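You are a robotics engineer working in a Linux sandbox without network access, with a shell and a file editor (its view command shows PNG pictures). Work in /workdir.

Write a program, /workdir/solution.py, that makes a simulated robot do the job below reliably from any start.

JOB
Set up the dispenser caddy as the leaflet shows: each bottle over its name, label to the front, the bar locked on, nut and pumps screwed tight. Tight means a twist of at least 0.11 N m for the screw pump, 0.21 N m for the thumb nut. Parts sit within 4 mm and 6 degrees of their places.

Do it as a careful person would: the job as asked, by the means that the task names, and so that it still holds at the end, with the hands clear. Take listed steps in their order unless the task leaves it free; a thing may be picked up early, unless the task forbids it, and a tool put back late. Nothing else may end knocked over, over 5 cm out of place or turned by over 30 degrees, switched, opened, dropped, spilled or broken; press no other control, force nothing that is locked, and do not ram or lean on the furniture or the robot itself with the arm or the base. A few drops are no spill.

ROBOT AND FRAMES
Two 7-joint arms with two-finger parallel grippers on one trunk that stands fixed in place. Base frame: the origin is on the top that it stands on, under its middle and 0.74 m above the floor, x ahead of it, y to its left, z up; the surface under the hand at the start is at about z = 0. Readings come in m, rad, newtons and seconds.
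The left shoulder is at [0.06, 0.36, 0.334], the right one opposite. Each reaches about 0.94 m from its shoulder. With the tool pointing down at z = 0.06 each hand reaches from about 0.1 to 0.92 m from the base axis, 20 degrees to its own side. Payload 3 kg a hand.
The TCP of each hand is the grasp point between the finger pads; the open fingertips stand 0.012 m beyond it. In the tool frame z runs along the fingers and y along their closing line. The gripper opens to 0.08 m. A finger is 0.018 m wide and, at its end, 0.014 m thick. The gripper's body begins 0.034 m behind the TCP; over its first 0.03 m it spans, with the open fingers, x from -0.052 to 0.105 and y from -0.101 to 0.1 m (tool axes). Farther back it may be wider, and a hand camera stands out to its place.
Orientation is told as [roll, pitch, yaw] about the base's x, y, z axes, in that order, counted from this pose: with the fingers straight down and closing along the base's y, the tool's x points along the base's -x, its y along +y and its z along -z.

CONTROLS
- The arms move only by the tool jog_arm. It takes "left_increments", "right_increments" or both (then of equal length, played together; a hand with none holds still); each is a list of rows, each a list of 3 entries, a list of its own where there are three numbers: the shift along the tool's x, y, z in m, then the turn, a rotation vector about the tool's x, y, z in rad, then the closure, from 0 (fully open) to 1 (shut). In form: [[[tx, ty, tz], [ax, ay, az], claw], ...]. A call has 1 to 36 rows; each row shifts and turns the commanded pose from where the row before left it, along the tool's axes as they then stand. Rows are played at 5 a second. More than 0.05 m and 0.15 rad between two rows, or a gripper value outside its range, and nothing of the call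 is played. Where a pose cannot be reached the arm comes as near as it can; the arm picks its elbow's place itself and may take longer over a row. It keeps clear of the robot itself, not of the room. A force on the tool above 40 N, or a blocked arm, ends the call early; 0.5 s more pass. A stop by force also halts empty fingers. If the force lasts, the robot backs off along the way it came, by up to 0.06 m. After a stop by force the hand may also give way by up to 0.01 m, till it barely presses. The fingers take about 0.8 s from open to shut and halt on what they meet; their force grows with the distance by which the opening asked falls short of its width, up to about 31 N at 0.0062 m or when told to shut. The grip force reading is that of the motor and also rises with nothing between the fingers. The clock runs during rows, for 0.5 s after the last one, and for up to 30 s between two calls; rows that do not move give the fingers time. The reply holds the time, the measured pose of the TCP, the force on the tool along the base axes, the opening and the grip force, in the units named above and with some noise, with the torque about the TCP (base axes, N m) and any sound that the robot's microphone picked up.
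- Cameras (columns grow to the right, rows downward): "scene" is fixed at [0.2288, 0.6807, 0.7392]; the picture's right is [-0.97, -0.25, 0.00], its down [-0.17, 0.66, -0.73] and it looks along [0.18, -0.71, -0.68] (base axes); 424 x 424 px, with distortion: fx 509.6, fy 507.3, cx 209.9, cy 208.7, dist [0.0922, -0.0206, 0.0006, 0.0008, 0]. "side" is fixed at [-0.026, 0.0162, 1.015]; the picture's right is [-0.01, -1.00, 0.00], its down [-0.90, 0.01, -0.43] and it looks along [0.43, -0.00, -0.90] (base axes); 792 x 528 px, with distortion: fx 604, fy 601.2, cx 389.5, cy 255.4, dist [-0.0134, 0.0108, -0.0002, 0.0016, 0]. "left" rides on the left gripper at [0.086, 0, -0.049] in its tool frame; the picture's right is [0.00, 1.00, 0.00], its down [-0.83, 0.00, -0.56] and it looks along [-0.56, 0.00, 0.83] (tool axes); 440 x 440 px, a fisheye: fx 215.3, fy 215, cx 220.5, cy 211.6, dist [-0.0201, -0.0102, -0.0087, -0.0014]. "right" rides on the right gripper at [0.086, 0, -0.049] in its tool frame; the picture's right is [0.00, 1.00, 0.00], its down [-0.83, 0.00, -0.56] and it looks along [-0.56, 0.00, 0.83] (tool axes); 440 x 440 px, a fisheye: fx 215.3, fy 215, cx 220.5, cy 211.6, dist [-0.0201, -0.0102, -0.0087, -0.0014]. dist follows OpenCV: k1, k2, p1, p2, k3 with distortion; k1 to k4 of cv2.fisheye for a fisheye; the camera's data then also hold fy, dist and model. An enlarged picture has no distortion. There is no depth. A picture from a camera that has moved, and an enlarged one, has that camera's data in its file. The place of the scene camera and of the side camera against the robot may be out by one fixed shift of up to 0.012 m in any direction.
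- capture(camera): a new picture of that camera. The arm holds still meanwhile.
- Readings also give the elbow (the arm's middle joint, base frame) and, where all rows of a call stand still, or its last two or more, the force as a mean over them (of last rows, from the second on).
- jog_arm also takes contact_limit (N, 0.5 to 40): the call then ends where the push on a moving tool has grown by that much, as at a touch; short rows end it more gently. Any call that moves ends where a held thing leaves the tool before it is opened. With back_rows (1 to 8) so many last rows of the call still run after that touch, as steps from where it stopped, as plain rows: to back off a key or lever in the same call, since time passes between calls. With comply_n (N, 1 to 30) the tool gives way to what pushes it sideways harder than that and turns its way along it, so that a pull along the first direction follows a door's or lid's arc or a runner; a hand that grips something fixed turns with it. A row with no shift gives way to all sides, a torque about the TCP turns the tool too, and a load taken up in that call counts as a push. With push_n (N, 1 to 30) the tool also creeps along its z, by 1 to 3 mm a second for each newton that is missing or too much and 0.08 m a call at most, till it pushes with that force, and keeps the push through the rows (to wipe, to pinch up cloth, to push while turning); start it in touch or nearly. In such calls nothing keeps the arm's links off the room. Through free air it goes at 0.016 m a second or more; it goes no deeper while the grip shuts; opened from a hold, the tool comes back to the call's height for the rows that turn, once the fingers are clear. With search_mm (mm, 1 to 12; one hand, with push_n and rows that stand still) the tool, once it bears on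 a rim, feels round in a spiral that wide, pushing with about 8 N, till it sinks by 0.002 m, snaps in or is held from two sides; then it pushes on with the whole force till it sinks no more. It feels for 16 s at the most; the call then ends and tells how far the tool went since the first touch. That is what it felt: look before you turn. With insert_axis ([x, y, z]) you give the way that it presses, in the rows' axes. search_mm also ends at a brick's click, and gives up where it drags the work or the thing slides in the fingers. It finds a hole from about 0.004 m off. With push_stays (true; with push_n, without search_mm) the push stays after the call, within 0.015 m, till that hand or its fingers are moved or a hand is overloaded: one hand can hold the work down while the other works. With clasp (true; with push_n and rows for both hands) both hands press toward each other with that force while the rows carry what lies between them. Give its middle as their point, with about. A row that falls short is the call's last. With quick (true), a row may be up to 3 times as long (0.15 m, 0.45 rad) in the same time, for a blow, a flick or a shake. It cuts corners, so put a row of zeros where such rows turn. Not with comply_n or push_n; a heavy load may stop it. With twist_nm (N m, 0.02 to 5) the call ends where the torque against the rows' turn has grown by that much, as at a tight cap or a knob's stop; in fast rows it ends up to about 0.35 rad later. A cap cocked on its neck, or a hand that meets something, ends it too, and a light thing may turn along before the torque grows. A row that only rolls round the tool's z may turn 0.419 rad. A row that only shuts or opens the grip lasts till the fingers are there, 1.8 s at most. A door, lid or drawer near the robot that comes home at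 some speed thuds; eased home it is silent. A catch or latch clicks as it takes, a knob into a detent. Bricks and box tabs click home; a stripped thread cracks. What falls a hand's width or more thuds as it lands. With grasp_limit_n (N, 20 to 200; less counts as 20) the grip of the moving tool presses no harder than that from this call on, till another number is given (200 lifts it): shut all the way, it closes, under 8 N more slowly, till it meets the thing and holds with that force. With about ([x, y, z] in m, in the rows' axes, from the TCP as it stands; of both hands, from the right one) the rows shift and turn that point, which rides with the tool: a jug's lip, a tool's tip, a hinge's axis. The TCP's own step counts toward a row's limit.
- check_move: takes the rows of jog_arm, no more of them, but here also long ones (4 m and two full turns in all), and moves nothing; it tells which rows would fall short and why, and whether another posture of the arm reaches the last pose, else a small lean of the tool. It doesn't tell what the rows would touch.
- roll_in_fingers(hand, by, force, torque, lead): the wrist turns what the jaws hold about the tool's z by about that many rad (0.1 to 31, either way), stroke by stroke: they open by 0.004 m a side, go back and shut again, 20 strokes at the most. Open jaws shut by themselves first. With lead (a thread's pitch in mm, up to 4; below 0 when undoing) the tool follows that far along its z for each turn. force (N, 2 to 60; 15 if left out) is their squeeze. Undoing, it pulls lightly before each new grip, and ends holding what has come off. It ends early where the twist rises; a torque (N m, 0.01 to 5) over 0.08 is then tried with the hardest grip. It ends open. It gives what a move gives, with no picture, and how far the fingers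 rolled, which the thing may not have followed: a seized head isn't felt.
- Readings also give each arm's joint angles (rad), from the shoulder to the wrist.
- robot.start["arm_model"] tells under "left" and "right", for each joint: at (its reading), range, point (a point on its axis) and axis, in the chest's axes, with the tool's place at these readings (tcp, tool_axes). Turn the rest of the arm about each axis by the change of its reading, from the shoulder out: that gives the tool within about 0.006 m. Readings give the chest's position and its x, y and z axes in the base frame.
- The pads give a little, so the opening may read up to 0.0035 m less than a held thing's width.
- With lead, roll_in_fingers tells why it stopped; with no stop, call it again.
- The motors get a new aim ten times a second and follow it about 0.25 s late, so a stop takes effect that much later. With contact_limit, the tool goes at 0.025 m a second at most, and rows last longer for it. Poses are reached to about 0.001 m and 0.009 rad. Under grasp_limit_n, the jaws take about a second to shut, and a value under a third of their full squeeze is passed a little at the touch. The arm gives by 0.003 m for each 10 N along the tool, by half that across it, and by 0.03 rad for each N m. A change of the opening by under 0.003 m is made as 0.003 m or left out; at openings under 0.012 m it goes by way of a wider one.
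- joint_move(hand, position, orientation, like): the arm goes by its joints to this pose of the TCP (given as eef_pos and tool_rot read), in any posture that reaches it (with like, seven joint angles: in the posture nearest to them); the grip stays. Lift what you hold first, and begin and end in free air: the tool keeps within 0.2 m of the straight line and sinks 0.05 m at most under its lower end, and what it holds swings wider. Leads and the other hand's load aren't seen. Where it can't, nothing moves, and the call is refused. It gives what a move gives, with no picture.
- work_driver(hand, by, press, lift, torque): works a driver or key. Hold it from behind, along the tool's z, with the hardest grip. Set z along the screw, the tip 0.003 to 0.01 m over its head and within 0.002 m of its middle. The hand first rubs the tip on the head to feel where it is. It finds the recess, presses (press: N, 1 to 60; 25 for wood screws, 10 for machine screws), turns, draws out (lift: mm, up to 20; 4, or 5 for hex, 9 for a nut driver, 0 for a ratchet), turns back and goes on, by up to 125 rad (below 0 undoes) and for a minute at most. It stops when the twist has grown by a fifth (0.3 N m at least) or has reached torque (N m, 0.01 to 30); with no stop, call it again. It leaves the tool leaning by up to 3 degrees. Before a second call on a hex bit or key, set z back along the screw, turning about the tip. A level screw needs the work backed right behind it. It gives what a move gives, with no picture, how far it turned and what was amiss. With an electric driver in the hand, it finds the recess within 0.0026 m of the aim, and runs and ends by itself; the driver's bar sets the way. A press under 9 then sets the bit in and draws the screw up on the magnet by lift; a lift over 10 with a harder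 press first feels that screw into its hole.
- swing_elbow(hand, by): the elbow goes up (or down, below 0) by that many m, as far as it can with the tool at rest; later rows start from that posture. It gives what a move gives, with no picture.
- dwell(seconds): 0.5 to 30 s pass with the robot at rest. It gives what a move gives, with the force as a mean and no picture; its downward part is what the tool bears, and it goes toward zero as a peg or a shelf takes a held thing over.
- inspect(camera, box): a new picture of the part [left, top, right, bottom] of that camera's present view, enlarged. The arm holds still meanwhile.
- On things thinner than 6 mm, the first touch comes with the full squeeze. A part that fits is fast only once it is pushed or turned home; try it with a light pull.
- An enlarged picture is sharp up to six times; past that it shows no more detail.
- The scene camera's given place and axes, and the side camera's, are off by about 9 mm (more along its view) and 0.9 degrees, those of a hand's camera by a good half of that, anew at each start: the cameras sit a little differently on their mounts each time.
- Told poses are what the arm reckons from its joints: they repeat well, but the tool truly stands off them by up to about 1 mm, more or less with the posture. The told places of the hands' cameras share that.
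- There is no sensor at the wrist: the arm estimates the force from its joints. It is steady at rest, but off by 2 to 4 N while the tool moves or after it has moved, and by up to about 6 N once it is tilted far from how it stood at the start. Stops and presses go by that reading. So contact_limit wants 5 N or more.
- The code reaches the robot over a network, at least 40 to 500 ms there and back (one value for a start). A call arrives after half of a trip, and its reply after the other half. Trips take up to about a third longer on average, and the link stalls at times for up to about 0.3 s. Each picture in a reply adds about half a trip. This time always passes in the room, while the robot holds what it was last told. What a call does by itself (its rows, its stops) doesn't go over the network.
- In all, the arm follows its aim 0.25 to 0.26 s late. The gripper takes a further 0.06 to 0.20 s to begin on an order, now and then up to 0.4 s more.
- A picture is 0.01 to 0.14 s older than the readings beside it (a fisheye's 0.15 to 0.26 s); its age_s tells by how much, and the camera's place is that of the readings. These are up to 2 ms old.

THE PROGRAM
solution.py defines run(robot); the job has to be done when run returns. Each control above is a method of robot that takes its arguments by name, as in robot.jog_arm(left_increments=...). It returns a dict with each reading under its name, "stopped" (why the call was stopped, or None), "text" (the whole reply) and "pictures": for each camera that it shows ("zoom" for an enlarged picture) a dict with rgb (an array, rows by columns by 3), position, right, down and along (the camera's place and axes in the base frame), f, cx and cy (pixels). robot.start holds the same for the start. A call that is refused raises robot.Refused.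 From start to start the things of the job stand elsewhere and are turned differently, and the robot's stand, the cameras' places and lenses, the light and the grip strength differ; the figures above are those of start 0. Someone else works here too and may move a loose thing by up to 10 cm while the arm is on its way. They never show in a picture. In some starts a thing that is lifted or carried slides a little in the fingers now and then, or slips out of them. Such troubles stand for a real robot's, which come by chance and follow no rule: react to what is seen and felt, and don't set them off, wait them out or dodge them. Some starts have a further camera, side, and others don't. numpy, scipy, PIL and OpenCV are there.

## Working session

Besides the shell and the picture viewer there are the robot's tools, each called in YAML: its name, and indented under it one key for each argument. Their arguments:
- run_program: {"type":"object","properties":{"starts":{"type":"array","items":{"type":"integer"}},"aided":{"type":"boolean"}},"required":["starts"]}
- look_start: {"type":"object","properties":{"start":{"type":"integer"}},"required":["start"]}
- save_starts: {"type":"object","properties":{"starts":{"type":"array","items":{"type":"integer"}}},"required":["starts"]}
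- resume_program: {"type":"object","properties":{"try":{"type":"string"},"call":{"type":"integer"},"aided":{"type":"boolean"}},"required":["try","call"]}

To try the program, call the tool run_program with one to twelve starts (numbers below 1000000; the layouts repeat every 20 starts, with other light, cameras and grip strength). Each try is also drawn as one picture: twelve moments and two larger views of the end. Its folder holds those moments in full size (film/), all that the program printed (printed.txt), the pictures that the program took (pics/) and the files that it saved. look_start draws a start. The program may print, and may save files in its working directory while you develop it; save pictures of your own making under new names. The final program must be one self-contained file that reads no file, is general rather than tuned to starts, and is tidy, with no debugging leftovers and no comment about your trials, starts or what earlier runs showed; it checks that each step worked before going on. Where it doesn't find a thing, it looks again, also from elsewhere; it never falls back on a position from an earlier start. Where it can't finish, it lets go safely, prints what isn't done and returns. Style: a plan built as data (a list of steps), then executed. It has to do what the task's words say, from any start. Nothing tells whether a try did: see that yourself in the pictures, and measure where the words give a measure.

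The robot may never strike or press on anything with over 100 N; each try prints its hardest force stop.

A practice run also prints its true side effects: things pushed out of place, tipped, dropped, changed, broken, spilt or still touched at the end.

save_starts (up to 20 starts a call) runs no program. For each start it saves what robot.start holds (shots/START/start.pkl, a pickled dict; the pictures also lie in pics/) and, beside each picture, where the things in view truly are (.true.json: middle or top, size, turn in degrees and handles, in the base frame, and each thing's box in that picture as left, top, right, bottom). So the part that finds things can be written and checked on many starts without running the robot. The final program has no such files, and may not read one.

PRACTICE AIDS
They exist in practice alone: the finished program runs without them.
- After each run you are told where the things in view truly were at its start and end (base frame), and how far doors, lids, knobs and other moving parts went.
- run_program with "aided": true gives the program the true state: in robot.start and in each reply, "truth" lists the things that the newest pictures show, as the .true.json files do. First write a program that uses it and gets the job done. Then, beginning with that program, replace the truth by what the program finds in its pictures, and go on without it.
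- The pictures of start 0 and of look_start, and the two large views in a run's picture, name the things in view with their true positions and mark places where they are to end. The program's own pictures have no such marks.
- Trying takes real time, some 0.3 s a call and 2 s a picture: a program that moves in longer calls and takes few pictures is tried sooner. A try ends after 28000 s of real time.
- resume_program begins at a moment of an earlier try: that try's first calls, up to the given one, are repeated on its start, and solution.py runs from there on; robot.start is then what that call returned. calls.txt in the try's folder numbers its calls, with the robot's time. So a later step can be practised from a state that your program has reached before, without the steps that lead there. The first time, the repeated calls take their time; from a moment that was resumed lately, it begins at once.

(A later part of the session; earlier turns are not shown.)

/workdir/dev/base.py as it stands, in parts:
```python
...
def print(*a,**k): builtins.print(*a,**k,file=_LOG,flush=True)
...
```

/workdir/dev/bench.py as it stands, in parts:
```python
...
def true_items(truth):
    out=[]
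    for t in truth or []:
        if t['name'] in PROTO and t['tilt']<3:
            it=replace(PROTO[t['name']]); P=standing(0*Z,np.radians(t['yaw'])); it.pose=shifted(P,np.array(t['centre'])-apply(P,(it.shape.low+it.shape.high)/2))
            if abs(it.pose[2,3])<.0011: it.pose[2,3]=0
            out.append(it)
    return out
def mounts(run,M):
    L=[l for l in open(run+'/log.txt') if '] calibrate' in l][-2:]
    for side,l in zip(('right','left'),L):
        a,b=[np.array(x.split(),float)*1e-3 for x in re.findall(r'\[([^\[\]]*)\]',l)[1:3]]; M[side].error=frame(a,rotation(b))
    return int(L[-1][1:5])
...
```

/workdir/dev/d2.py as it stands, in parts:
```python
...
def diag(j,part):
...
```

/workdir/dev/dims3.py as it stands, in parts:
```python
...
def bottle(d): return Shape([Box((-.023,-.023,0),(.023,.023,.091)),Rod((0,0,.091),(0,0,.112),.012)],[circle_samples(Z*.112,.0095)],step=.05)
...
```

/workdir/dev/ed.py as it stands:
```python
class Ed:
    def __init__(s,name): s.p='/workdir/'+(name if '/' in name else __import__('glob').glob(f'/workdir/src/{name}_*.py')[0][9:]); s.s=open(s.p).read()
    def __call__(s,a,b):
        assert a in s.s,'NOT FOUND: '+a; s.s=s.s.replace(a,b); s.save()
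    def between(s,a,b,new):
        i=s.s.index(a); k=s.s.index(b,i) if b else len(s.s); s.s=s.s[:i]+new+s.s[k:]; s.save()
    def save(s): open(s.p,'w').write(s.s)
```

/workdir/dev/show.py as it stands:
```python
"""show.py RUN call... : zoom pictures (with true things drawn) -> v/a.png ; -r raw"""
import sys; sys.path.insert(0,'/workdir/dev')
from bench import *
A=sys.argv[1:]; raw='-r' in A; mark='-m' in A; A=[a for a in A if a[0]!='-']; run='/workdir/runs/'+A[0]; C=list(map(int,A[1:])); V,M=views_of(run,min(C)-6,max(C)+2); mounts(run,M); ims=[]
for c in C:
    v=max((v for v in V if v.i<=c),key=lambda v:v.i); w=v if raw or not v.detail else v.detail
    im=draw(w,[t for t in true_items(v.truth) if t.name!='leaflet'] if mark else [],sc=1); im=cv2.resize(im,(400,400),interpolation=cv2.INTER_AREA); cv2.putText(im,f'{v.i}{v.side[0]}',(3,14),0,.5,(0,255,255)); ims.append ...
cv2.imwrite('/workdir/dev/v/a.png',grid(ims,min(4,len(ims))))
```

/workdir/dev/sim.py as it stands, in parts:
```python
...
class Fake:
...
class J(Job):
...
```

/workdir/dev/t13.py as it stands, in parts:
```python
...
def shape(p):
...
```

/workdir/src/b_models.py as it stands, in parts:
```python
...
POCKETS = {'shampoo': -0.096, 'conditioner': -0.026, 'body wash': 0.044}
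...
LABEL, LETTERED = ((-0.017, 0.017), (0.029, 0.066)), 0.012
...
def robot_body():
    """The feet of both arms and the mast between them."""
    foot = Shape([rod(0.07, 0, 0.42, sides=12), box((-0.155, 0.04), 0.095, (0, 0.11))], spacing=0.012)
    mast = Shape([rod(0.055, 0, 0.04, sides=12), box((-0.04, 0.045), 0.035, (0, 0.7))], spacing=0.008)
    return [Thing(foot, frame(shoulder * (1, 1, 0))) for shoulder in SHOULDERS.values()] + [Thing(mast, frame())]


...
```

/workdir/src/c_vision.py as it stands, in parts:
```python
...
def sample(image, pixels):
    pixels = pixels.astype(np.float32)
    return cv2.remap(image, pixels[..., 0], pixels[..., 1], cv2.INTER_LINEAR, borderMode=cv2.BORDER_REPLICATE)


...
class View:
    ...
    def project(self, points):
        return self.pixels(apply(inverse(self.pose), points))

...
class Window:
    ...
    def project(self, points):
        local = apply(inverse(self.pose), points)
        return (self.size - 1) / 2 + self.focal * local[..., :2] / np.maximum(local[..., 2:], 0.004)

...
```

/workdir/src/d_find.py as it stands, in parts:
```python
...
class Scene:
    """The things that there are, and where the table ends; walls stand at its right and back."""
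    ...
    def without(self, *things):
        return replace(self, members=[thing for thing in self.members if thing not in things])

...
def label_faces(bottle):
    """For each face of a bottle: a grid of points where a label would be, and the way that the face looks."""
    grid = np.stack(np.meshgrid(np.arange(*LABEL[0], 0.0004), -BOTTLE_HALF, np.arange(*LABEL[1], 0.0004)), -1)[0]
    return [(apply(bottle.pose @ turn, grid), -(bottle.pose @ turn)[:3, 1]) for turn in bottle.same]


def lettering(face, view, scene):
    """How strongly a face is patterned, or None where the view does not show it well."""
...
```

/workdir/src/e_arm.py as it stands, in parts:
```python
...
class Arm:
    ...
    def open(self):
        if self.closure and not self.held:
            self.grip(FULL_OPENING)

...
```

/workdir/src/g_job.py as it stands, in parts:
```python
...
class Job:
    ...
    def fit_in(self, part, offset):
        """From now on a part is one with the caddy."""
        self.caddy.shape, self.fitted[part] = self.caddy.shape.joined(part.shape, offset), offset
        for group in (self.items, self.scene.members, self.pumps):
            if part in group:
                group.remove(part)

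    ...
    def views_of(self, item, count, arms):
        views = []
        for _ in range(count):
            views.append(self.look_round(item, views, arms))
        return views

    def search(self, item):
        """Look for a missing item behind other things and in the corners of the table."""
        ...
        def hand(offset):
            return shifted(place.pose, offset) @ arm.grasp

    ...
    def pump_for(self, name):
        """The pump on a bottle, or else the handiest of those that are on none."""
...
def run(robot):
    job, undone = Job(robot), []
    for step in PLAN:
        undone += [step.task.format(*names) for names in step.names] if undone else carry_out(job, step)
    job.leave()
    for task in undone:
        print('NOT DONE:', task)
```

```bash
cd /workdir/dev && OMP_NUM_THREADS=1 python3 show.py 030_start0 774 778 -r && cp v/a.png v/b.png && OMP_NUM_THREADS=1 python3 show.py 030_start0 774 778 && python3 -c "
import cv2,numpy as np
cv2.imwrite('v/a.png',np.vstack([cv2.imread('v/b.png'),cv2.imread('v/a.png')]))"; grep -n "locate pump\|locate pump stand" ../runs/030_start0/log.txt | head -12 | cut -c1-170; ls ../runs/030_start0 | head -40
```

```text
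4:[  18    26   72]  locate pump stand v4 s0.7 m0.80 o0.56 sc241 [ 428.3 -249.     0. ] y96 t0.0 err[-8.7 -4.   0. ] dy180 T0
12:[  92   150  249]  locate pump v4 s0.6 m0.82 o0.75 sc16 [ 434.6 -245.2   94. ] y-84 t0.0 err[-2.1 -0.1 -0.5] dy-0 T0
13:[  92   150  282]  locate pump v4 s0.7 m0.83 o0.78 sc12 [ 401.5 -173.2   17.1] y-1 t98.4 err[-1.9 -2.8 -4.4] dy-20 T90
14:[  92   150  313]  locate pump v4 s0.4 m0.53 o0.75 sc5 [ 468.9 -365.    14.5] y69 t90.0 err[-2.4 -0.8  0.1] dy-0 T90
108:[ 612  1018 1126]  locate pump v2 s0.8 m0.85 o0.66 sc31 [ 437.2 -244.7   94. ] y-83 t0.0 err[ 0.6  0.3 -0.5] dy1 T0
117:[ 659  1092 1185]  locate pump v2 s0.7 m0.81 o0.70 sc21 [423.6 168.1 113.9] y-82 t0.0 err[ 0.  -0.1 -0.6] dy-1 T0
144:[ 778  1280 1329]  locate pump v2 s0.6 m0.75 o0.67 sc15 [ 402.3 -170.3   24.7] y16 t92.1 err[-2.  -0.2 -0.2] dy-3 T90
146:[ 807  1345 1384]  locate pump v2 s0.6 m0.74 o0.65 sc18 [ 402.5 -170.3   24.7] y16 t92.1 err[-1.6 -0.3 -0.2] dy-3 T90
148:[ 834  1407 1438]  locate pump v2 s0.6 m0.75 o0.68 sc18 [ 402.3 -170.3   24.7] y16 t92.1 err[-1.9 -0.3 -0.2] dy-3 T90
150:[ 861  1471 1500]  locate pump v2 s0.5 m0.72 o0.65 sc17 [ 402.4 -170.5   24.7] y16 t92.1 err[-1.8 -0.4 -0.2] dy-3 T90
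152:[ 888  1536 1558]  locate pump v2 s0.6 m0.74 o0.67 sc17 [ 402.4 -170.2   24.7] y16 t92.1 err[-1.7 -0.2 -0.2] dy-3 T90
154:[ 915  1601 1616]  locate pump v2 s0.6 m0.77 o0.68 sc17 [ 402.3 -170.3   24.7] y16 t92.1 err[-1.9 -0.2 -0.2] dy-3 T90
calls.pkl
calls.txt
film
film.png
log.txt
pics
printed.txt
solution.py
state_1023.pkl
state_103.pkl
state_148.pkl
state_160.pkl
state_251.pkl
state_263.pkl
state_309.pkl
state_319.pkl
state_374.pkl
state_385.pkl
state_446.pkl
state_600.pkl
state_612.pkl
state_659.pkl
state_763.pkl
state_778.pkl
state_807.pkl
state_834.pkl
state_861.pkl
state_888.pkl
state_915.pkl
state_942.pkl
state_969.pkl
state_996.pkl
```

View /workdir/dev/v/a.png

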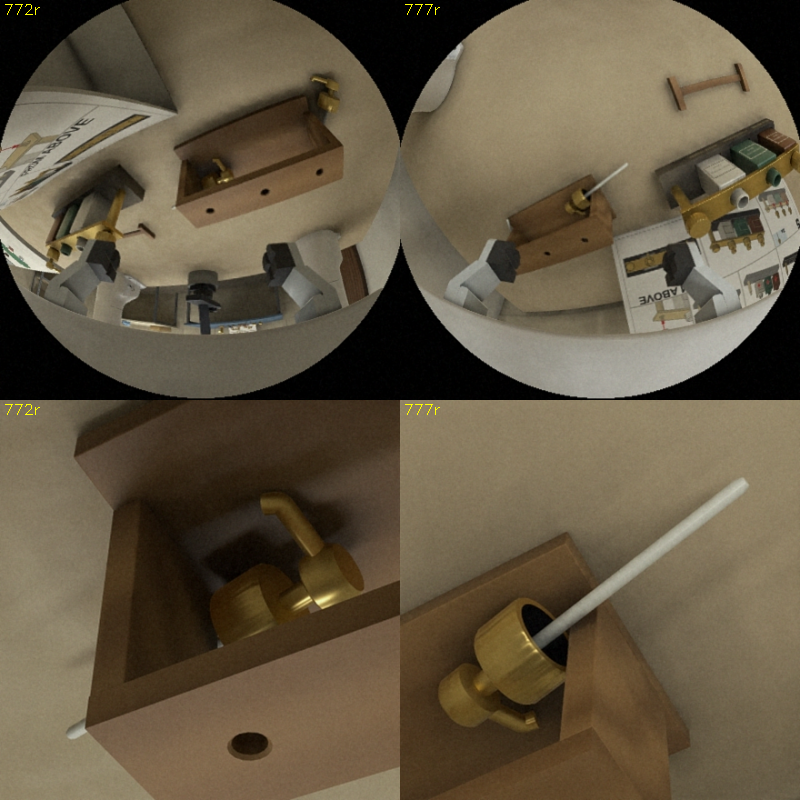

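```bash
cd /workdir/dev && cat lib.py | cut -c1-200; cat > d3.py <<'E'
"""d3.py RUN STATE partname : planner diagnosis on a recorded state"""
import sys,collections; __name__='x'; exec(open('sim.py').read()); exec(open('d2.py').read().split('\n',1)[1].split('o=J.plan_pick')[0])
def load(run,N):
    n=int(run.split('start')[1])%20; rb=Fake(n); j=J(rb); rb.job=j; j.log=[]; S=pickle.load(open(f'/workdir/runs/{run}/state_{N}.pkl','rb')); A=list(j.items)
    j.rest.pose=j.rest0=S['rest']; j.scene.left,j.scene.right,j.scene.back=S['table']
    for i,p in zip(A,S['poses']): i.pose=p
    for i,o in S['fitted']: j.fit_in(A[i],o)
    return j
if sys.argv[0]=='d3.py':
    j=load(*sys.argv[1:3]); w=sys.argv[3]; part=j.pump_for(w) if w in POCKETS else getattr(j,w,None) or j.bottles[w[:-1]]
    diag(j,part)
E
OMP_NUM_THREADS=1 python3 d3.py 030_start0 778 conditioner
```

```text
import sys,glob,pickle,time,os
for _f in sorted(glob.glob('/workdir/src/[a-z]_*.py')): exec(compile(open(_f).read(),_f,'exec'))
np.set_printoptions(precision=2,suppress=True,linewidth=200)
def draw(view,things,scene=None,sc=2,col=(0,0,255)):
    im=cv2.resize(view.rgb[:,:,::-1].astype(np.uint8),None,fx=sc,fy=sc,interpolation=cv2.INTER_CUBIC)
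    for t in things:
        U,N,O,J=visible_edges(view,t,(scene or Scene(list(things))).without(t))
        for u,o in zip(U,O): cv2.circle(im,tuple(np.round(((u+.5)*sc-.5)*8).astype(int)),5,col if o else (255,0,0),-1,cv2.LINE_AA,3)
    return im
def grid(ims,cols):
    ims=list(ims); ims+=[ims[0]*0]*(-len(ims)%cols); return np.vstack([np.hstack(ims[i:i+cols]) for i in range(0,len(ims),cols)])
lg=lambda T:np.r_[T[:3,3]*1e3,rotation_vector(T[:3,:3])*1e3]
pump [ 0.4  -0.17  0.02] [ 0.33 -0.94 -0.04] [0.51 0.15 0.85] gap -0.0006592645719558643 [[[-0.017, 0.01, 0.003]], [[-0.017, -0.01, 0.003]], [[-0.039, 0.022, 0.003]], [[-0.045, 0.0, 0.003]], [[-0.039, -0.022, 0.003]]]
8769 88
5.5 left [0.0, 0.0, -0.068] [0.4, 0.36, -0.85] [0.41, -0.89, -0.19] [(np.float64(6.2), 'pump stand'), (np.float64(10.6), 'caddy'), (40.0, 'body')] [np.float64(4.4), np.float64(4.9), np.float64(5.4), np.float64(5.4), np.float64(3.7)] True
5.5 left [0.004, 0.008, -0.066] [0.4, 0.36, -0.85] [0.41, -0.89, -0.19] [(np.float64(6.2), 'pump stand'), (np.float64(16.0), 'caddy'), (40.0, 'body')] [np.float64(5.4), np.float64(5.4), np.float64(5.4), np.float64(5.4), np.float64(5.4)] True
5.5 left [0.002, 0.004, -0.052] [0.55, -0.14, -0.83] [-0.15, 0.95, -0.26] [(np.float64(5.5), 'caddy'), (np.float64(8.6), 'pump stand'), (np.float64(30.3), 'body')] [np.float64(5.0), np.float64(5.0), np.float64(5.0), np.float64(5.0), np.float64(5.0)] True
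5.5 left [0.004, 0.008, -0.053] [0.55, -0.14, -0.83] [-0.15, 0.95, -0.26] [(np.float64(5.6), 'caddy'), (np.float64(12.6), 'pump stand'), (np.float64(30.3), 'body')] [np.float64(5.6), np.float64(5.6), np.float64(5.6), np.float64(5.6), np.float64(5.6)] True
5.5 left [0.002, 0.004, -0.051] [0.51, 0.03, -0.86] [-0.25, 0.96, -0.11] [(np.float64(5.8), 'pump stand'), (np.float64(10.9), 'caddy'), (np.float64(34.3), 'body')] [np.float64(4.3), np.float64(4.3), np.float64(4.3), np.float64(4.3), np.float64(4.3)] True
5.5 left [0.004, 0.008, -0.052] [0.51, 0.03, -0.86] [-0.25, 0.96, -0.11] [(np.float64(5.8), 'pump stand'), (np.float64(10.9), 'caddy'), (40.0, 'body')] [np.float64(7.4), np.float64(7.4), np.float64(7.4), np.float64(7.4), np.float64(7.4)] True
5.5 left [0.004, 0.008, -0.069] [0.49, 0.11, -0.87] [-0.29, 0.96, -0.04] [(np.float64(6.6), 'caddy'), (np.float64(6.8), 'pump stand'), (np.float64(33.8), 'body')] [np.float64(6.5), np.float64(6.5), np.float64(6.5), np.float64(6.5), np.float64(6.5)] True
5.5 right [0.0, 0.0, -0.068] [0.4, 0.36, -0.85] [0.41, -0.89, -0.19] [(np.float64(6.2), 'pump stand'), (np.float64(10.6), 'caddy'), (40.0, 'body')] [np.float64(4.4), np.float64(4.9), np.float64(5.4), np.float64(5.4), np.float64(3.7)] False
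5.5 right [0.004, 0.008, -0.066] [0.4, 0.36, -0.85] [0.41, -0.89, -0.19] [(np.float64(6.2), 'pump stand'), (np.float64(16.0), 'caddy'), (40.0, 'body')] [np.float64(5.4), np.float64(5.4), np.float64(5.4), np.float64(5.4), np.float64(5.4)] False
5.5 right [0.0, 0.0, -0.068] [0.43, 0.28, -0.86] [0.37, -0.92, -0.11] [(np.float64(6.9), 'pump stand'), (np.float64(9.0), 'caddy'), (40.0, 'body')] [np.float64(6.2), np.float64(6.2), np.float64(6.2), np.float64(6.2), np.float64(6.2)] True
5.5 right [0.002, 0.004, -0.068] [0.43, 0.28, -0.86] [0.37, -0.92, -0.11] [(np.float64(6.9), 'pump stand'), (np.float64(10.2), 'caddy'), (40.0, 'body')] [np.float64(6.2), np.float64(6.2), np.float64(6.2), np.float64(6.2), np.float64(6.2)] False
5.5 right [0.0, 0.0, -0.068] [0.46, 0.2, -0.87] [0.33, -0.94, -0.04] [(np.float64(5.8), 'caddy'), (np.float64(8.4), 'pump stand'), (40.0, 'body')] [np.float64(6.1), np.float64(6.1), np.float64(6.1), np.float64(6.1), np.float64(6.1)] True
5.5 right [0.004, 0.008, -0.068] [0.46, 0.2, -0.87] [0.33, -0.94, -0.04] [(np.float64(8.4), 'pump stand'), (np.float64(10.0), 'caddy'), (40.0, 'body')] [np.float64(6.9), np.float64(6.9), np.float64(6.9), np.float64(6.9), np.float64(6.9)] True
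5.5 right [0.004, 0.008, -0.069] [0.49, 0.11, -0.87] [0.29, -0.96, 0.04] [(np.float64(6.6), 'caddy'), (np.float64(9.1), 'pump stand'), (40.0, 'body')] [np.float64(7.6), np.float64(7.6), np.float64(7.6), np.float64(7.6), np.float64(7.6)] True
```

```bash
cd /workdir/dev && cat nutturn.py | cut -c1-240; OMP_NUM_THREADS=1 python3 nutturn.py ../runs/030_start17 ../runs/030_start19 ../runs/030_start7 2>&1 | cut -c1-200 | tail -40; awk -F'[][]' '{split($2,a," "); if (a[1]>=640 && a[1]<=760) print}' ../runs/030_start19/log.txt | cut -c1-260 | head -24
```

```text
import sys,glob,re
from harness import *
from scipy.spatial.transform import Rotation
for run in sys.argv[1:]:
    L=open(run+'/log.txt').read().split('\n'); a=[int(l[1:5]) for l in L if 'TURN nut' in l]
    if not a: continue
    b=[int(l[1:5]) for l in L if 'done: screw the nut' in l] or [10**9]; out=[]; F=[]
    for i,(n,k,r) in enumerate(records(run+'/calls.pkl')):
        if i>b[0]: break
        if i>=a[0]-3 and r.get('truth'):
            T={t['name']:t for t in r['truth']}
            if 'thumb nut' in T and 'dispenser caddy' in T:
                o=(round((T['thumb nut']['yaw']-T['dispenser caddy']['yaw'])%360),T['thumb nut']['centre'][2],T['dispenser caddy']['yaw'])
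                if not out or out[-1]!=o: out.append(o)
        if i>a[0] and n=='dwell': F.append(max(r['left_finger_force'],r['right_finger_force']))
    F=np.array(F); print(run[-11:],out[:1],out[1:][-4:],'diff',(out[0][0]-out[-1][0]+180)%360-180,'F',np.percentile(F[F>8],[10,50,100]) if (F>8).any() else None)
030_start17 [(293, 0.122, -109.0)] [(251, 0.115, -175.0), (252, 0.115, -176.0), (251, 0.115, -176.0), (252, 0.115, -176.0)] diff 41 F [19.6  20.15 34.  ]
030_start19 [(322, 0.122, -112.0)] [(288, 0.115, -154.0), (289, 0.115, -155.0), (288, 0.115, -157.0), (288, 0.115, -159.0)] diff 34 F [17.69 18.   30.  ]
/030_start7 [(304, 0.122, -82.0)] [(287, 0.115, -82.0), (286, 0.115, -83.0), (285, 0.115, -83.0), (284, 0.115, -83.0)] diff 20 F [17.94 18.4  31.  ]
[ 663  1167 1194]  locate nut v2 s0.4 m0.92 o0.65 sc6 [ 311.  -121.3  103.1] y-118 t0.0 err[-0.  -0.3 -1.4] dy69 T0
[ 665  1167 1195] TURN nut right 3.0 {}
[ 671  1180 1200]  refit caddy s0.5 m0.68 o0.80 d [0.1 0.4 0. ] [ 0.   0.  -0.1] [379.7 -33.6   0. ] y-128 t0.0 err[-0.3 -0.6  1. ] dy-0 T0
[ 671  1180 1200]  refit nut s0.2 m0.91 o0.66 d [ 0.3  0.1 -0.4] [0. 0. 0.] [ 310.7 -121.5  103.6] y62 t0.0 err[-0.3 -0.5 -0.9] dy-111 T0
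[ 700  1245 1274]    > jog_arm r [0.3013, -0.1237, 0.1169] [-2.1, -1.0, 1.8] stops so far: 1, the hardest at 40 N | stopped in row 19 (right hand): the force on the tool passed its limit at 40 N (the readings are from after the stop); the commanded pose is now
[ 700  1250 1274] ## trouble: the arm was stopped at the nut
[ 701  1250 1281]    > jog_arm r [0.3004, -0.1245, 0.1295] [-3.2, -0.8, -4.4] stops so far: 1, the hardest at 40 N | stopped in row 5 (right hand): CONTACT
[ 702  1251 1283]    > jog_arm r [0.3015, -0.1237, 0.169] [-0.7, -0.2, 1.3] stops so far: 1, the hardest at 40 N | stopped in row 2 (right hand): the held thing left the tool; the commanded pose is now the measured one
[ 702  1253 1283] ## trouble: the nut has slipped
[ 703  1253 1284]    > jog_arm r [0.3013, -0.1237, 0.1378] [-1.3, -0.4, 2.5] stops so far: 2, the hardest at 40 N | stopped in row 8 (right hand): the force on the tool passed its limit at 40 N (the readings are from after the stop); the commanded pose is now 
[ 704  1255 1286]    > jog_arm r [0.3013, -0.1237, 0.1379] [-1.2, -0.5, 1.8] stops so far: 2, the hardest at 40 N
[ 705  1256 1288]    > dwell r [0.3013, -0.1237, 0.1379] [-1.2, -0.4, 1.7] stops so far: 2, the hardest at 40 N
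[ 706  1258 1290]    > jog_arm r [0.3022, -0.1239, 0.2082] [-1.6, -0.4, 0.6] stops so far: 2, the hardest at 40 N
[ 707  1261 1290]    > joint_move r [0.3022, -0.1239, 0.2102] [-0.7, -0.4, 1.2] stops so far: 2, the hardest at 40 N
[ 708  1263 1291]    > joint_move r [0.3999, -0.2209, 0.3821] [0.1, 0.9, 1.8] stops so far: 2, the hardest at 40 N
[ 709  1264 1292]    > joint_move r [0.3598, -0.36, 0.56] [0.6, -2.2, 0.4] stops so far: 2, the hardest at 40 N
[ 710  1266 1293]    > joint_move l [0.4004, 0.4204, 0.3597] [1.1, 0.3, 0.4] stops so far: 2, the hardest at 40 N
[ 711  1269 1293]    > dwell r [0.3597, -0.3598, 0.5601] [0.4, -2.2, 1.3] stops so far: 2, the hardest at 40 N
[ 713  1270 1295]    > joint_move l [0.3998, 0.1294, 0.3603] [0.5, 1.1, -1.7] stops so far: 2, the hardest at 40 N
[ 714  1272 1295]    > dwell r [0.3596, -0.36, 0.5601] [0.9, -0.7, 1.9] stops so far: 2, the hardest at 40 N
[ 716  1274 1297]    > joint_move l [0.4373, 0.3685, 0.4457] [0.5, -0.1, 0.1] stops so far: 2, the hardest at 40 N
[ 717  1277 1298]    > joint_move l [0.3201, 0.5601, 0.52] [0.0, -0.9, 0.1] stops so far: 2, the hardest at 40 N
[ 718  1279 1298]    > joint_move r [0.4003, -0.3798, 0.3598] [-0.6, 0.1, 1.6] stops so far: 2, the hardest at 40 N
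[ 719  1280 1299]    > jog_arm r [0.4001, -0.38, 0.3598] [-0.7, 0.3, 1.6] stops so far: 2, the hardest at 40 N
```

```bash
cd /workdir && grep -h " label " runs/02[6-9]_*/log.txt runs/030_*/log.txt | sed -E 's/\[[0-9. -]+\] y[-0-9]+ t[0-9.]+ err\[[^]]*\]//; s/None/-/g; s/^\[[^]]*\] +label//' | awk '{k=$0; print}' | cut -c1-110 | sort | uniq | head -130 | column -c 200
```

```text
bash: column: command not found
```

```bash
cd /workdir && python3 - <<'E'
import glob,re
R=[]
for f in sorted(glob.glob('runs/02[5-9]_*/log.txt')+glob.glob('runs/030_*/log.txt')):
    for l in open(f):
        m=re.search(r'\[ *(\d+) .*label (\w+) (\[.*?\]) .* dy(-?\d+) T(\d+)',l)
        if m:
            p=eval(m[3]); n=len(p)//4; faces=[[v for v in p[i*n:i*n+n] if v is not None] for i in range(4)]
            R.append((f[5:16],m[1],m[2],faces,int(m[4])))
import numpy as np
lab=[];blank=[]
for r in R:
    mx=[max(f,default=12) for f in r[3]]; k=int(np.argmax(mx)); true=(k-round(r[4]/90))%4
    lab+=r[3][true]
    for i in range(4):
        if i!=true: blank+=r[3][i]
    if abs(r[4])>20 and r[2]=='True': print('WRONG',r)
print(len(lab),np.sort(lab)[:25]); print(len(blank),np.sort(blank)[-25:], np.percentile(blank,[50,75,90]))
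E
```

```text
WRONG ('030_start4/', '189', 'True', [[], [13.3], [5.1, 7.2], []], 89)
WRONG ('030_start4/', '233', 'True', [[], [12.2], [5.2, 7.4], []], 178)
WRONG ('030_start4/', '363', 'True', [[], [7.0, 21.3], [4.6], []], 91)
WRONG ('030_start4/', '446', 'True', [[], [6.3, 19.4], [5.3], []], 180)
108 [29.1 29.9 29.9 30.9 32.3 32.4 32.8 33.  33.5 34.4 35.7 36.  36.5 37.1
 37.4 37.5 38.  38.4 39.1 39.3 39.4 39.5 39.7 40.2 40.3]
393 [12.7 13.1 13.3 13.8 14.  14.1 14.1 14.6 15.1 15.3 16.3 16.5 16.6 16.7
 17.1 17.6 18.  19.3 19.4 21.3 21.3 22.6 23.8 24.9 24.9] [4.   5.7  9.88]
```

```bash
cd /workdir/dev && cat bench.py | cut -c1-250 | head -40
```

```text
import sys,re; sys.path.insert(0,'/workdir/dev')
import t6
from t6 import *
MAKE={'dispenser caddy':lambda:Item(caddy_shape(),name='caddy'),'pump stand':lambda:Item(stand_shape(),name='stand'),'leaflet':lambda:Item(leaflet_shape(),name='leaflet'),
 'shampoo bottle':lambda:make_bottle('shampoo','brown'),'conditioner bottle':lambda:make_bottle('conditioner','green'),'body wash bottle':lambda:make_bottle('body wash','white'),'locking bar':make_bar,'thumb nut':make_nut,'screw pump':make_pump}
PROTO={k:f() for k,f in MAKE.items()}
def true_items(truth):
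    out=[]
    for t in truth or []:
        if t['name'] in PROTO and t['tilt']<3:
            it=replace(PROTO[t['name']]); P=standing(0*Z,np.radians(t['yaw'])); it.pose=shifted(P,np.array(t['centre'])-apply(P,(it.shape.low+it.shape.high)/2))
            if abs(it.pose[2,3])<.0011: it.pose[2,3]=0
            out.append(it)
    return out
def mounts(run,M):
    L=[l for l in open(run+'/log.txt') if '] calibrate' in l][-2:]
    for side,l in zip(('right','left'),L):
        a,b=[np.array(x.split(),float)*1e-3 for x in re.findall(r'\[([^\[\]]*)\]',l)[1:3]]; M[side].error=frame(a,rotation(b))
    return int(L[-1][1:5])
if __name__=='__main__':
    run=sys.argv[1]; V,M=views_of(run); n0=mounts(run,M); rng=np.random.default_rng(0); out=[]; body=robot_body()
    for v in V:
        if not v.detail or v.i<n0: continue
        items=true_items(v.truth); sc=Scene(body+items,.7,-.6,.72)
        for it in items:
            if it.name=='leaflet' or v.detail.sees(apply(it.pose,it.shape.skin[::7]),sc.without(it).things).mean()<.15 or np.linalg.norm(it.middle-v.eye)>.35: continue
            others=sc.without(it)
            for rep in range(2):
                p0=nudged(it.pose,np.r_[rng.normal(size=2)*.0018,0,0,0,rng.normal()*.004/it.shape.radius/2],it.middle)
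                ev=Evidence(it.shape,it.middle,[v],others); c=[]
                starts=[p0,ev.climb(p0,RESTING)[1]]
                for s in starts:
                    th=Thing(it.shape,s); o,inf=fit_edges(th,[v],others,RESTING)
                    c.append(dict(err=step_between(it.pose,th.pose,it.middle),d=step_between(p0,th.pose,it.middle),o=o,sup=ev.support(th.pose),inf=inf))
                out.append(dict(i=v.i,side=v.side,name=it.name,r=it.shape.radius,c=c,held=np.linalg.norm(it.middle-v.hand[:3,3])<.06))
    pickle.dump(out,open('/tmp/bench_%s.pkl'%os.path.basename(run),'wb')); print(len(out))
```

```bash
cd /workdir/dev && cat > lab1.py <<'E'
"""collect label patches with truth -> /tmp/lab.pkl"""
from bench import *
out=[]; body=robot_body()
for run in sorted(glob.glob('/workdir/runs/028_*')+glob.glob('/workdir/runs/030_*')):
    if not os.path.exists(run+'/calls.pkl'): continue
    L=[int(l[1:5]) for l in open(run+'/log.txt') if ' label ' in l]
    V,M=views_of(run,90,max(L)+1); n0=mounts(run,M)
    for v in V:
        if not v.detail or v.i<n0: continue
        items=true_items(v.truth); sc=Scene(body+items,.7,-.6,.72)
        for it in items:
            if it.sides!=4 or np.linalg.norm(it.middle-v.hand[:3,3])<.06: continue
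            for k,(grid_,outward) in enumerate(label_faces(it)):
                val=lettering((grid_,outward),v,sc.without(it))
                if val is not None: out.append((os.path.basename(run),v.i,it.name,k,val,sample(v.detail.rgb,v.detail.project(grid_)).astype(np.uint8)))
    print(run,len(out),flush=True); del V
pickle.dump(out,open('/tmp/lab.pkl','wb'))
E
OMP_NUM_THREADS=1 python3 lab1.py && cat > lab2.py <<'E'
import pickle,numpy as np,cv2
O=pickle.load(open('/tmp/lab.pkl','rb'))
L=sorted([o for o in O if o[3]==0],key=lambda o:o[4]); B=sorted([o for o in O if o[3]],key=lambda o:-o[4])
def tile(o):
    im=np.ascontiguousarray(o[5].transpose(1,0,2)[::-1,:,::-1]) if o[5].shape[0]<o[5].shape[1] else np.ascontiguousarray(o[5][::-1,:,::-1]); cv2.putText(im,f'{o[4]*1e3:.0f}',(1,10),0,.35,(0,255,255)); return im
rows=[np.hstack([tile(o) for o in S]) for S in (L[:11],L[len(L)//2:len(L)//2+11],B[:11],B[11:22])]
cv2.imwrite('v/a.png',np.vstack(rows)); print(len(L),len(B))
E
python3 lab2.py
```

```text
/workdir/runs/028_start10 20
/workdir/runs/028_start13 53
/workdir/runs/028_start18 82
/workdir/runs/028_start2 114
/workdir/runs/028_start3 142
/workdir/runs/028_start9 172
/workdir/runs/030_start0 210
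/workdir/runs/030_start1 243
/workdir/runs/030_start17 282
/workdir/runs/030_start19 320
/workdir/runs/030_start4 404
/workdir/runs/030_start7 433
96 337
```

View /workdir/dev/v/a.png

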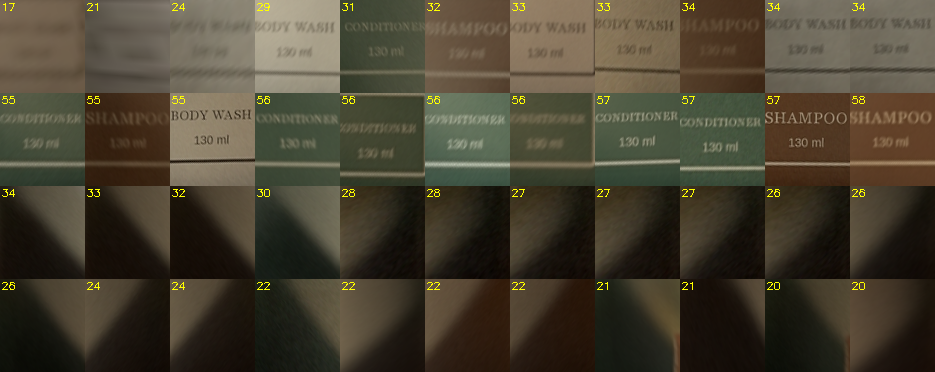

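```bash
cd /workdir/dev && cat > lab3.py <<'E'
import pickle,numpy as np,cv2
from scipy.ndimage import gaussian_filter1d as g1
O=pickle.load(open('/tmp/lab.pkl','rb')); print(O[0][5].shape)
def feats(o):
    p=np.log(o[5].astype(np.float32).mean(2)+20)
    if p.shape[0]<p.shape[1]: p=p.T
    f={}
    for a,b in ((2,7),(1.5,4),(2,4),(3,6)):
        d=(cv2.GaussianBlur(p,(0,0),a)-cv2.GaussianBlur(p,(0,0),b))[6:-6,6:-6]
        f[f'abs{a},{b}']=np.abs(d).mean(); f[f'rowmean{a},{b}']=np.abs(d.mean(1)).mean(); f[f'rowmed{a},{b}']=np.abs(np.median(d,1)).mean()
        r=d.mean(1); f[f'rowvar{a},{b}']=np.abs(r-g1(r,8)).mean()
    return f
F=[feats(o) for o in O]; lab=np.array([o[3]==0 for o in O])
for k in F[0]:
    v=np.array([f[k] for f in F])*1e3; L=np.sort(v[lab]); B=np.sort(v[~lab])[::-1]
    print(k.ljust(14),L[:6].round(1),B[:5].round(1),'ratio',(L[0]/B[0]).round(2),(L[3]/B[0]).round(2))
E
python3 lab3.py
```

```text
(85, 93, 3)
abs2,7         [17.4 21.  23.6 28.8 31.5 32.5] [34.3 32.8 32.  30.5 28.2] ratio 0.51 0.84
rowmean2,7     [15.6 18.2 21.9 27.1 30.1 30.2] [9.7 9.  8.8 8.4 7.9] ratio 1.61 2.79
rowmed2,7      [15.5 19.1 21.6 26.3 27.7 28.7] [12.4 12.3 10.7 10.6 10.4] ratio 1.25 2.11
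rowvar2,7      [12.6 16.3 19.  24.  24.5 27.7] [4.1 3.5 3.4 3.3 3.3] ratio 3.06 5.83
abs1.5,4       [ 8.9 11.5 13.9 19.8 21.2 22.2] [16.6 16.3 16.  15.7 15.3] ratio 0.53 1.19
rowmean1.5,4   [ 8.  10.2 12.1 17.7 18.8 19.3] [3.8 3.7 3.6 3.5 3.4] ratio 2.1 4.69
rowmed1.5,4    [ 7.8 10.7 11.8 16.9 18.  18.4] [5.2 4.4 4.3 4.2 4.2] ratio 1.5 3.24
rowvar1.5,4    [ 6.6  9.6 11.1 16.8 17.5 17.6] [3.1 2.9 2.7 2.7 2.5] ratio 2.15 5.43
abs2,4         [ 7.4  9.6 11.3 15.3 16.5 17.1] [12.4 12.1 12.  11.9 11.9] ratio 0.6 1.24
rowmean2,4     [ 6.7  8.5 10.  14.1 15.3 15.6] [3.1 3.  2.9 2.9 2.9] ratio 2.14 4.5
rowmed2,4      [ 6.6  9.   9.9 13.4 14.2 14.4] [4.3 3.8 3.5 3.3 3.3] ratio 1.55 3.13
rowvar2,4      [ 5.6  8.   9.1 13.2 13.8 14.2] [2.3 2.1 2.  1.9 1.9] ratio 2.41 5.71
abs3,6         [11.1 13.4 15.  17.9 19.5 20.2] [21.  20.1 19.6 18.7 16.9] ratio 0.53 0.85
rowmean3,6     [10.  11.7 14.  16.9 18.6 18.8] [5.9 5.5 5.5 5.1 4.8] ratio 1.68 2.85
rowmed3,6      [10.  12.3 13.8 16.6 17.9 17.9] [7.6 6.9 6.3 6.3 6.2] ratio 1.3 2.17
rowvar3,6      [ 8.1 10.4 12.2 14.5 15.1 16.9] [2.4 2.  2.  2.  1.9] ratio 3.36 6.02
```

```bash
cd /workdir/dev && cat > /tmp/e1.py <<'E'
from ed import Ed
a,b,d,e,f,g=map(Ed,'abdefg')
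a("from scipy.optimize","from scipy.ndimage import gaussian_filter1d\nfrom scipy.optimize")
b("LABEL, LETTERED = ((-0.017, 0.017), (0.029, 0.066)), 0.012","LABEL = (-0.017, 0.017), (0.029, 0.066)")
d("def label_faces(bottle):","BLANK, LETTERED = 0.007, 0.016\n\n\ndef label_faces(bottle):")
d('"""How strongly a face is patterned, or None','"""How strongly a face shows level lines of print, or None')
d.between("    patch = np.log(sample(view.detail","def calibrate",'''    bands = np.log(sample(view.detail.rgb.mean(2), view.detail.project(grid)) + 20).mean(0)
    for _ in range(2):
        bands = bands - gaussian_filter1d(bands, 7)
    return np.abs(gaussian_filter1d(bands, 2)[6:-6]).mean()


def read_label(bottle, views, scene):
    """Turn a bottle's pose so that its front is the labelled face; returns whether that face is known."""
    patterns = []
    for face in label_faces(bottle):
        seen = [value for value in (lettering(face, view, scene) for view in views) if value is not None]
        patterns.append(max(seen, default=(BLANK + LETTERED) / 2))
    bottle.pose = bottle.pose @ bottle.same[np.argmax(patterns)]
    return sum(value > LETTERED for value in patterns) == 1 or sum(value > BLANK for value in patterns) == 1


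''')
E
PYTHONPATH=. python3 /tmp/e1.py; python3 - <<'E'
import pickle,numpy as np
from scipy.ndimage import gaussian_filter1d as g1
O=pickle.load(open('/tmp/lab.pkl','rb')); v=[]
for o in O:
    b=np.log(o[5].astype(np.float32).mean(2)+20).mean(0)
    for _ in range(2): b=b-g1(b,7)
    v.append(np.abs(g1(b,2)[6:-6]).mean()*1e3)
v=np.array(v); lab=np.array([o[3]==0 for o in O]); print(np.sort(v[lab])[:8].round(1),np.sort(v[~lab])[::-1][:8].round(1))
E
cd /workdir/dev; OMP_NUM_THREADS=1 python3 show.py 030_start4 802 806 932 936 972 976; grep -n "nut" ../runs/030_start4/log.txt | cut -c1-150 | head -30
```

```text
[11.8 14.1 18.  22.6 23.4 26.  26.  26.1] [3.7 3.2 3.1 3.1 3.1 3.  3.  2.8]
15:[  91   168  325]  locate nut v4 s0.8 m0.86 o0.83 sc14 [211.3 -74.    7.3] y71 t53.9 err[-5.7  0.4  2.5] dy80 T0
174:[ 806  1308 1291]  locate nut v2 s0.7 m0.82 o0.52 sc12 [217.  -70.1   7.3] y62 t53.9 err[-0.3  3.2  2.5] dy71 T0
175:[ 809  1308 1304] PICK nut right spot[-0.3  4.8 15.8] z[ 0.06 -0.96 -0.26] x[ 0.02 -0.26  0.97] out [ 0.  0. 40.]
176:[ 816  1329 1309]  refit nut s0.8 m0.83 o0.55 d [-2.5 -3.9  0. ] [-1.2  0.5  6.4] [214.5 -74.    7.3] y68 t53.9 err[-2.4  0.3  2.5] dy77 T0
177:[ 831  1355 1333]  refit nut s0.5 m0.83 o0.59 d [ 0.2 -0.2 -0.7] [0. 0. 0.] [ 470.6 -442.9   39.5] y45 t90.2 err[ 0.1 -0.3  2.5] dy74 T37
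179:[ 835  1366 1342] SET nut True z 1.4 on ('table', array([ 0.47, -0.44,  0.01]), np.float64(0.0))
180:[ 852  1394 1361]  locate nut v2 s0.8 m0.85 o0.67 sc14 [ 475.9 -446.3    4.1] y-107 t40.4 err[-0.2  1.1 -0.9] dy-81 T42
181:[ 855  1394 1364] PICK nut right spot[ 0.7  2.4 18.8] z[-0.14 -0.48 -0.87] x[ 0.25  0.83 -0.5 ] out [ 0.  0. 40.]
182:[ 862  1410 1369]  refit nut s0.8 m0.87 o0.56 d [ 0.8 -0.7  0. ] [ 0. -0. -0.] [ 476.7 -447.     4.1] y47 t40.4 err[ 0.5  0.4 -0.9] dy73 T42
183:[ 876  1434 1389]  refit nut s-0.1 m0.91 o0.69 d [0.1 0.1 1.1] [ 0.3  5.2 -0. ] [350.6 -45.6 151.1] y-77 t5.2 err[ 0.5 -0.6  0.6] dy86 T0
185:[ 880  1439 1395]  refit nut s-0.1 m0.90 o0.61 d [-0.   0.1 -0.1] [-0.  0.  0.] [350.7 -45.  127.7] y-78 t0.3 err[ 0.7 -1.   0.2] dy86 T5
188:[ 888  1450 1407]  refit nut s-0.1 m0.90 o0.63 d [-0.1 -0.2  0.2] [-0.  0. -0.] [350.8 -44.6 127.3] y-78 t0.3 err[ 0.8 -0.5  0.8] dy86 T5
191:[ 896  1460 1418]  refit nut s-0.1 m0.92 o0.60 d [-0.1  0.1  0.1] [ 0.  0. -0.] [351.7 -43.3 126.9] y-77 t0.1 err[ 0.7 -0.3  0.4] dy87 T6
194:[ 903  1470 1428]  refit nut s-0.1 m0.91 o0.64 d [-0.1  0.1  0.2] [ 0.  0. -0.] [350.  -43.1 127.6] y-78 t0.1 err[ 1.  -1.1  0.1] dy86 T6
197:[ 910  1479 1437]  refit nut s-0.1 m0.91 o0.65 d [-0. -0.  0.] [ 0.  0. -0.] [348.7 -43.6 127.1] y-78 t0.1 err[ 0.7 -0.6  0.6] dy86 T6
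200:[ 918  1490 1448]  refit nut s-0.1 m0.89 o0.58 d [-0.1 -0.2  0.4] [-0.  0.  0.] [348.9 -45.7 127.8] y-78 t0.2 err[ 0.9 -0.7  0.3] dy86 T8
203:[ 921  1498 1456] SET nut True z 2.2 on caddy
204:[ 936  1519 1479]  locate nut v2 s0.2 m0.36 o0.76 sc0 [312.3 176.1  19.5] y111 t105.0 err[ -29.3  224.7 -105.2] dy-85 T0
205:[ 949  1540 1495]  locate nut v2 s0.3 m0.67 o0.00 sc0 [219.3 -21.7   7.3] y116 t53.9 err[-124.1   26.9 -108.5] dy-80 T0
206:[ 949  1540 1495] ## trouble: the nut or the caddy is not where it was
207:[ 965  1569 1513]  locate nut v4 s0.2 m0.96 o0.79 sc3 [349.1 -46.1 111.8] y-52 t0.0 err[-1.9 -1.1  0.3] dy112 T0
208:[ 976  1588 1530]  locate nut v2 s0.2 m0.39 o0.73 sc0 [313.5 177.6  14.8] y110 t90.0 err[ -27.6  226.1 -107.2] dy-86 T0
209:[ 989  1610 1546]  locate nut v2 s0.3 m0.67 o0.00 sc0 [236.5  -5.3   0. ] y133 t0.0 err[-114.5   39.7 -111.5] dy-63 T0
210:[ 989  1610 1546] ## trouble: the nut or the caddy is not where it was
211:[1005  1639 1564]  locate nut v4 s0.2 m0.96 o0.76 sc3 [349.1 -46.  111.5] y-68 t0.0 err[-1.9 -1.   0. ] dy96 T0
212:[1016  1658 1581]  locate nut v2 s0.2 m0.39 o0.63 sc0 [313.4 191.5   7.3] y36 t53.9 err[ -32.6  229.6 -108.5] dy-160 T0
213:[1026  1676 1593]  locate nut v2 s0.1 m0.94 o0.82 sc1 [350.1 -45.3 111.9] y-85 t0.0 err[-0.9 -0.3  0.4] dy79 T0
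214:[1036  1691 1609]  locate nut v2 s0.2 m0.38 o0.68 sc0 [313.7 175.7  14.8] y115 t90.0 err[ -27.8  225.2 -107.2] dy-81 T0
215:[1036  1691 1609] ## trouble: the nut cannot be made out
216:[1064  1739 1642]  locate nut v2 s0.3 m0.64 o0.00 sc0 [234.5 -16.5  21. ] y165 t180.0 err[-116.5   28.5 -111.5] dy-31 T0
```

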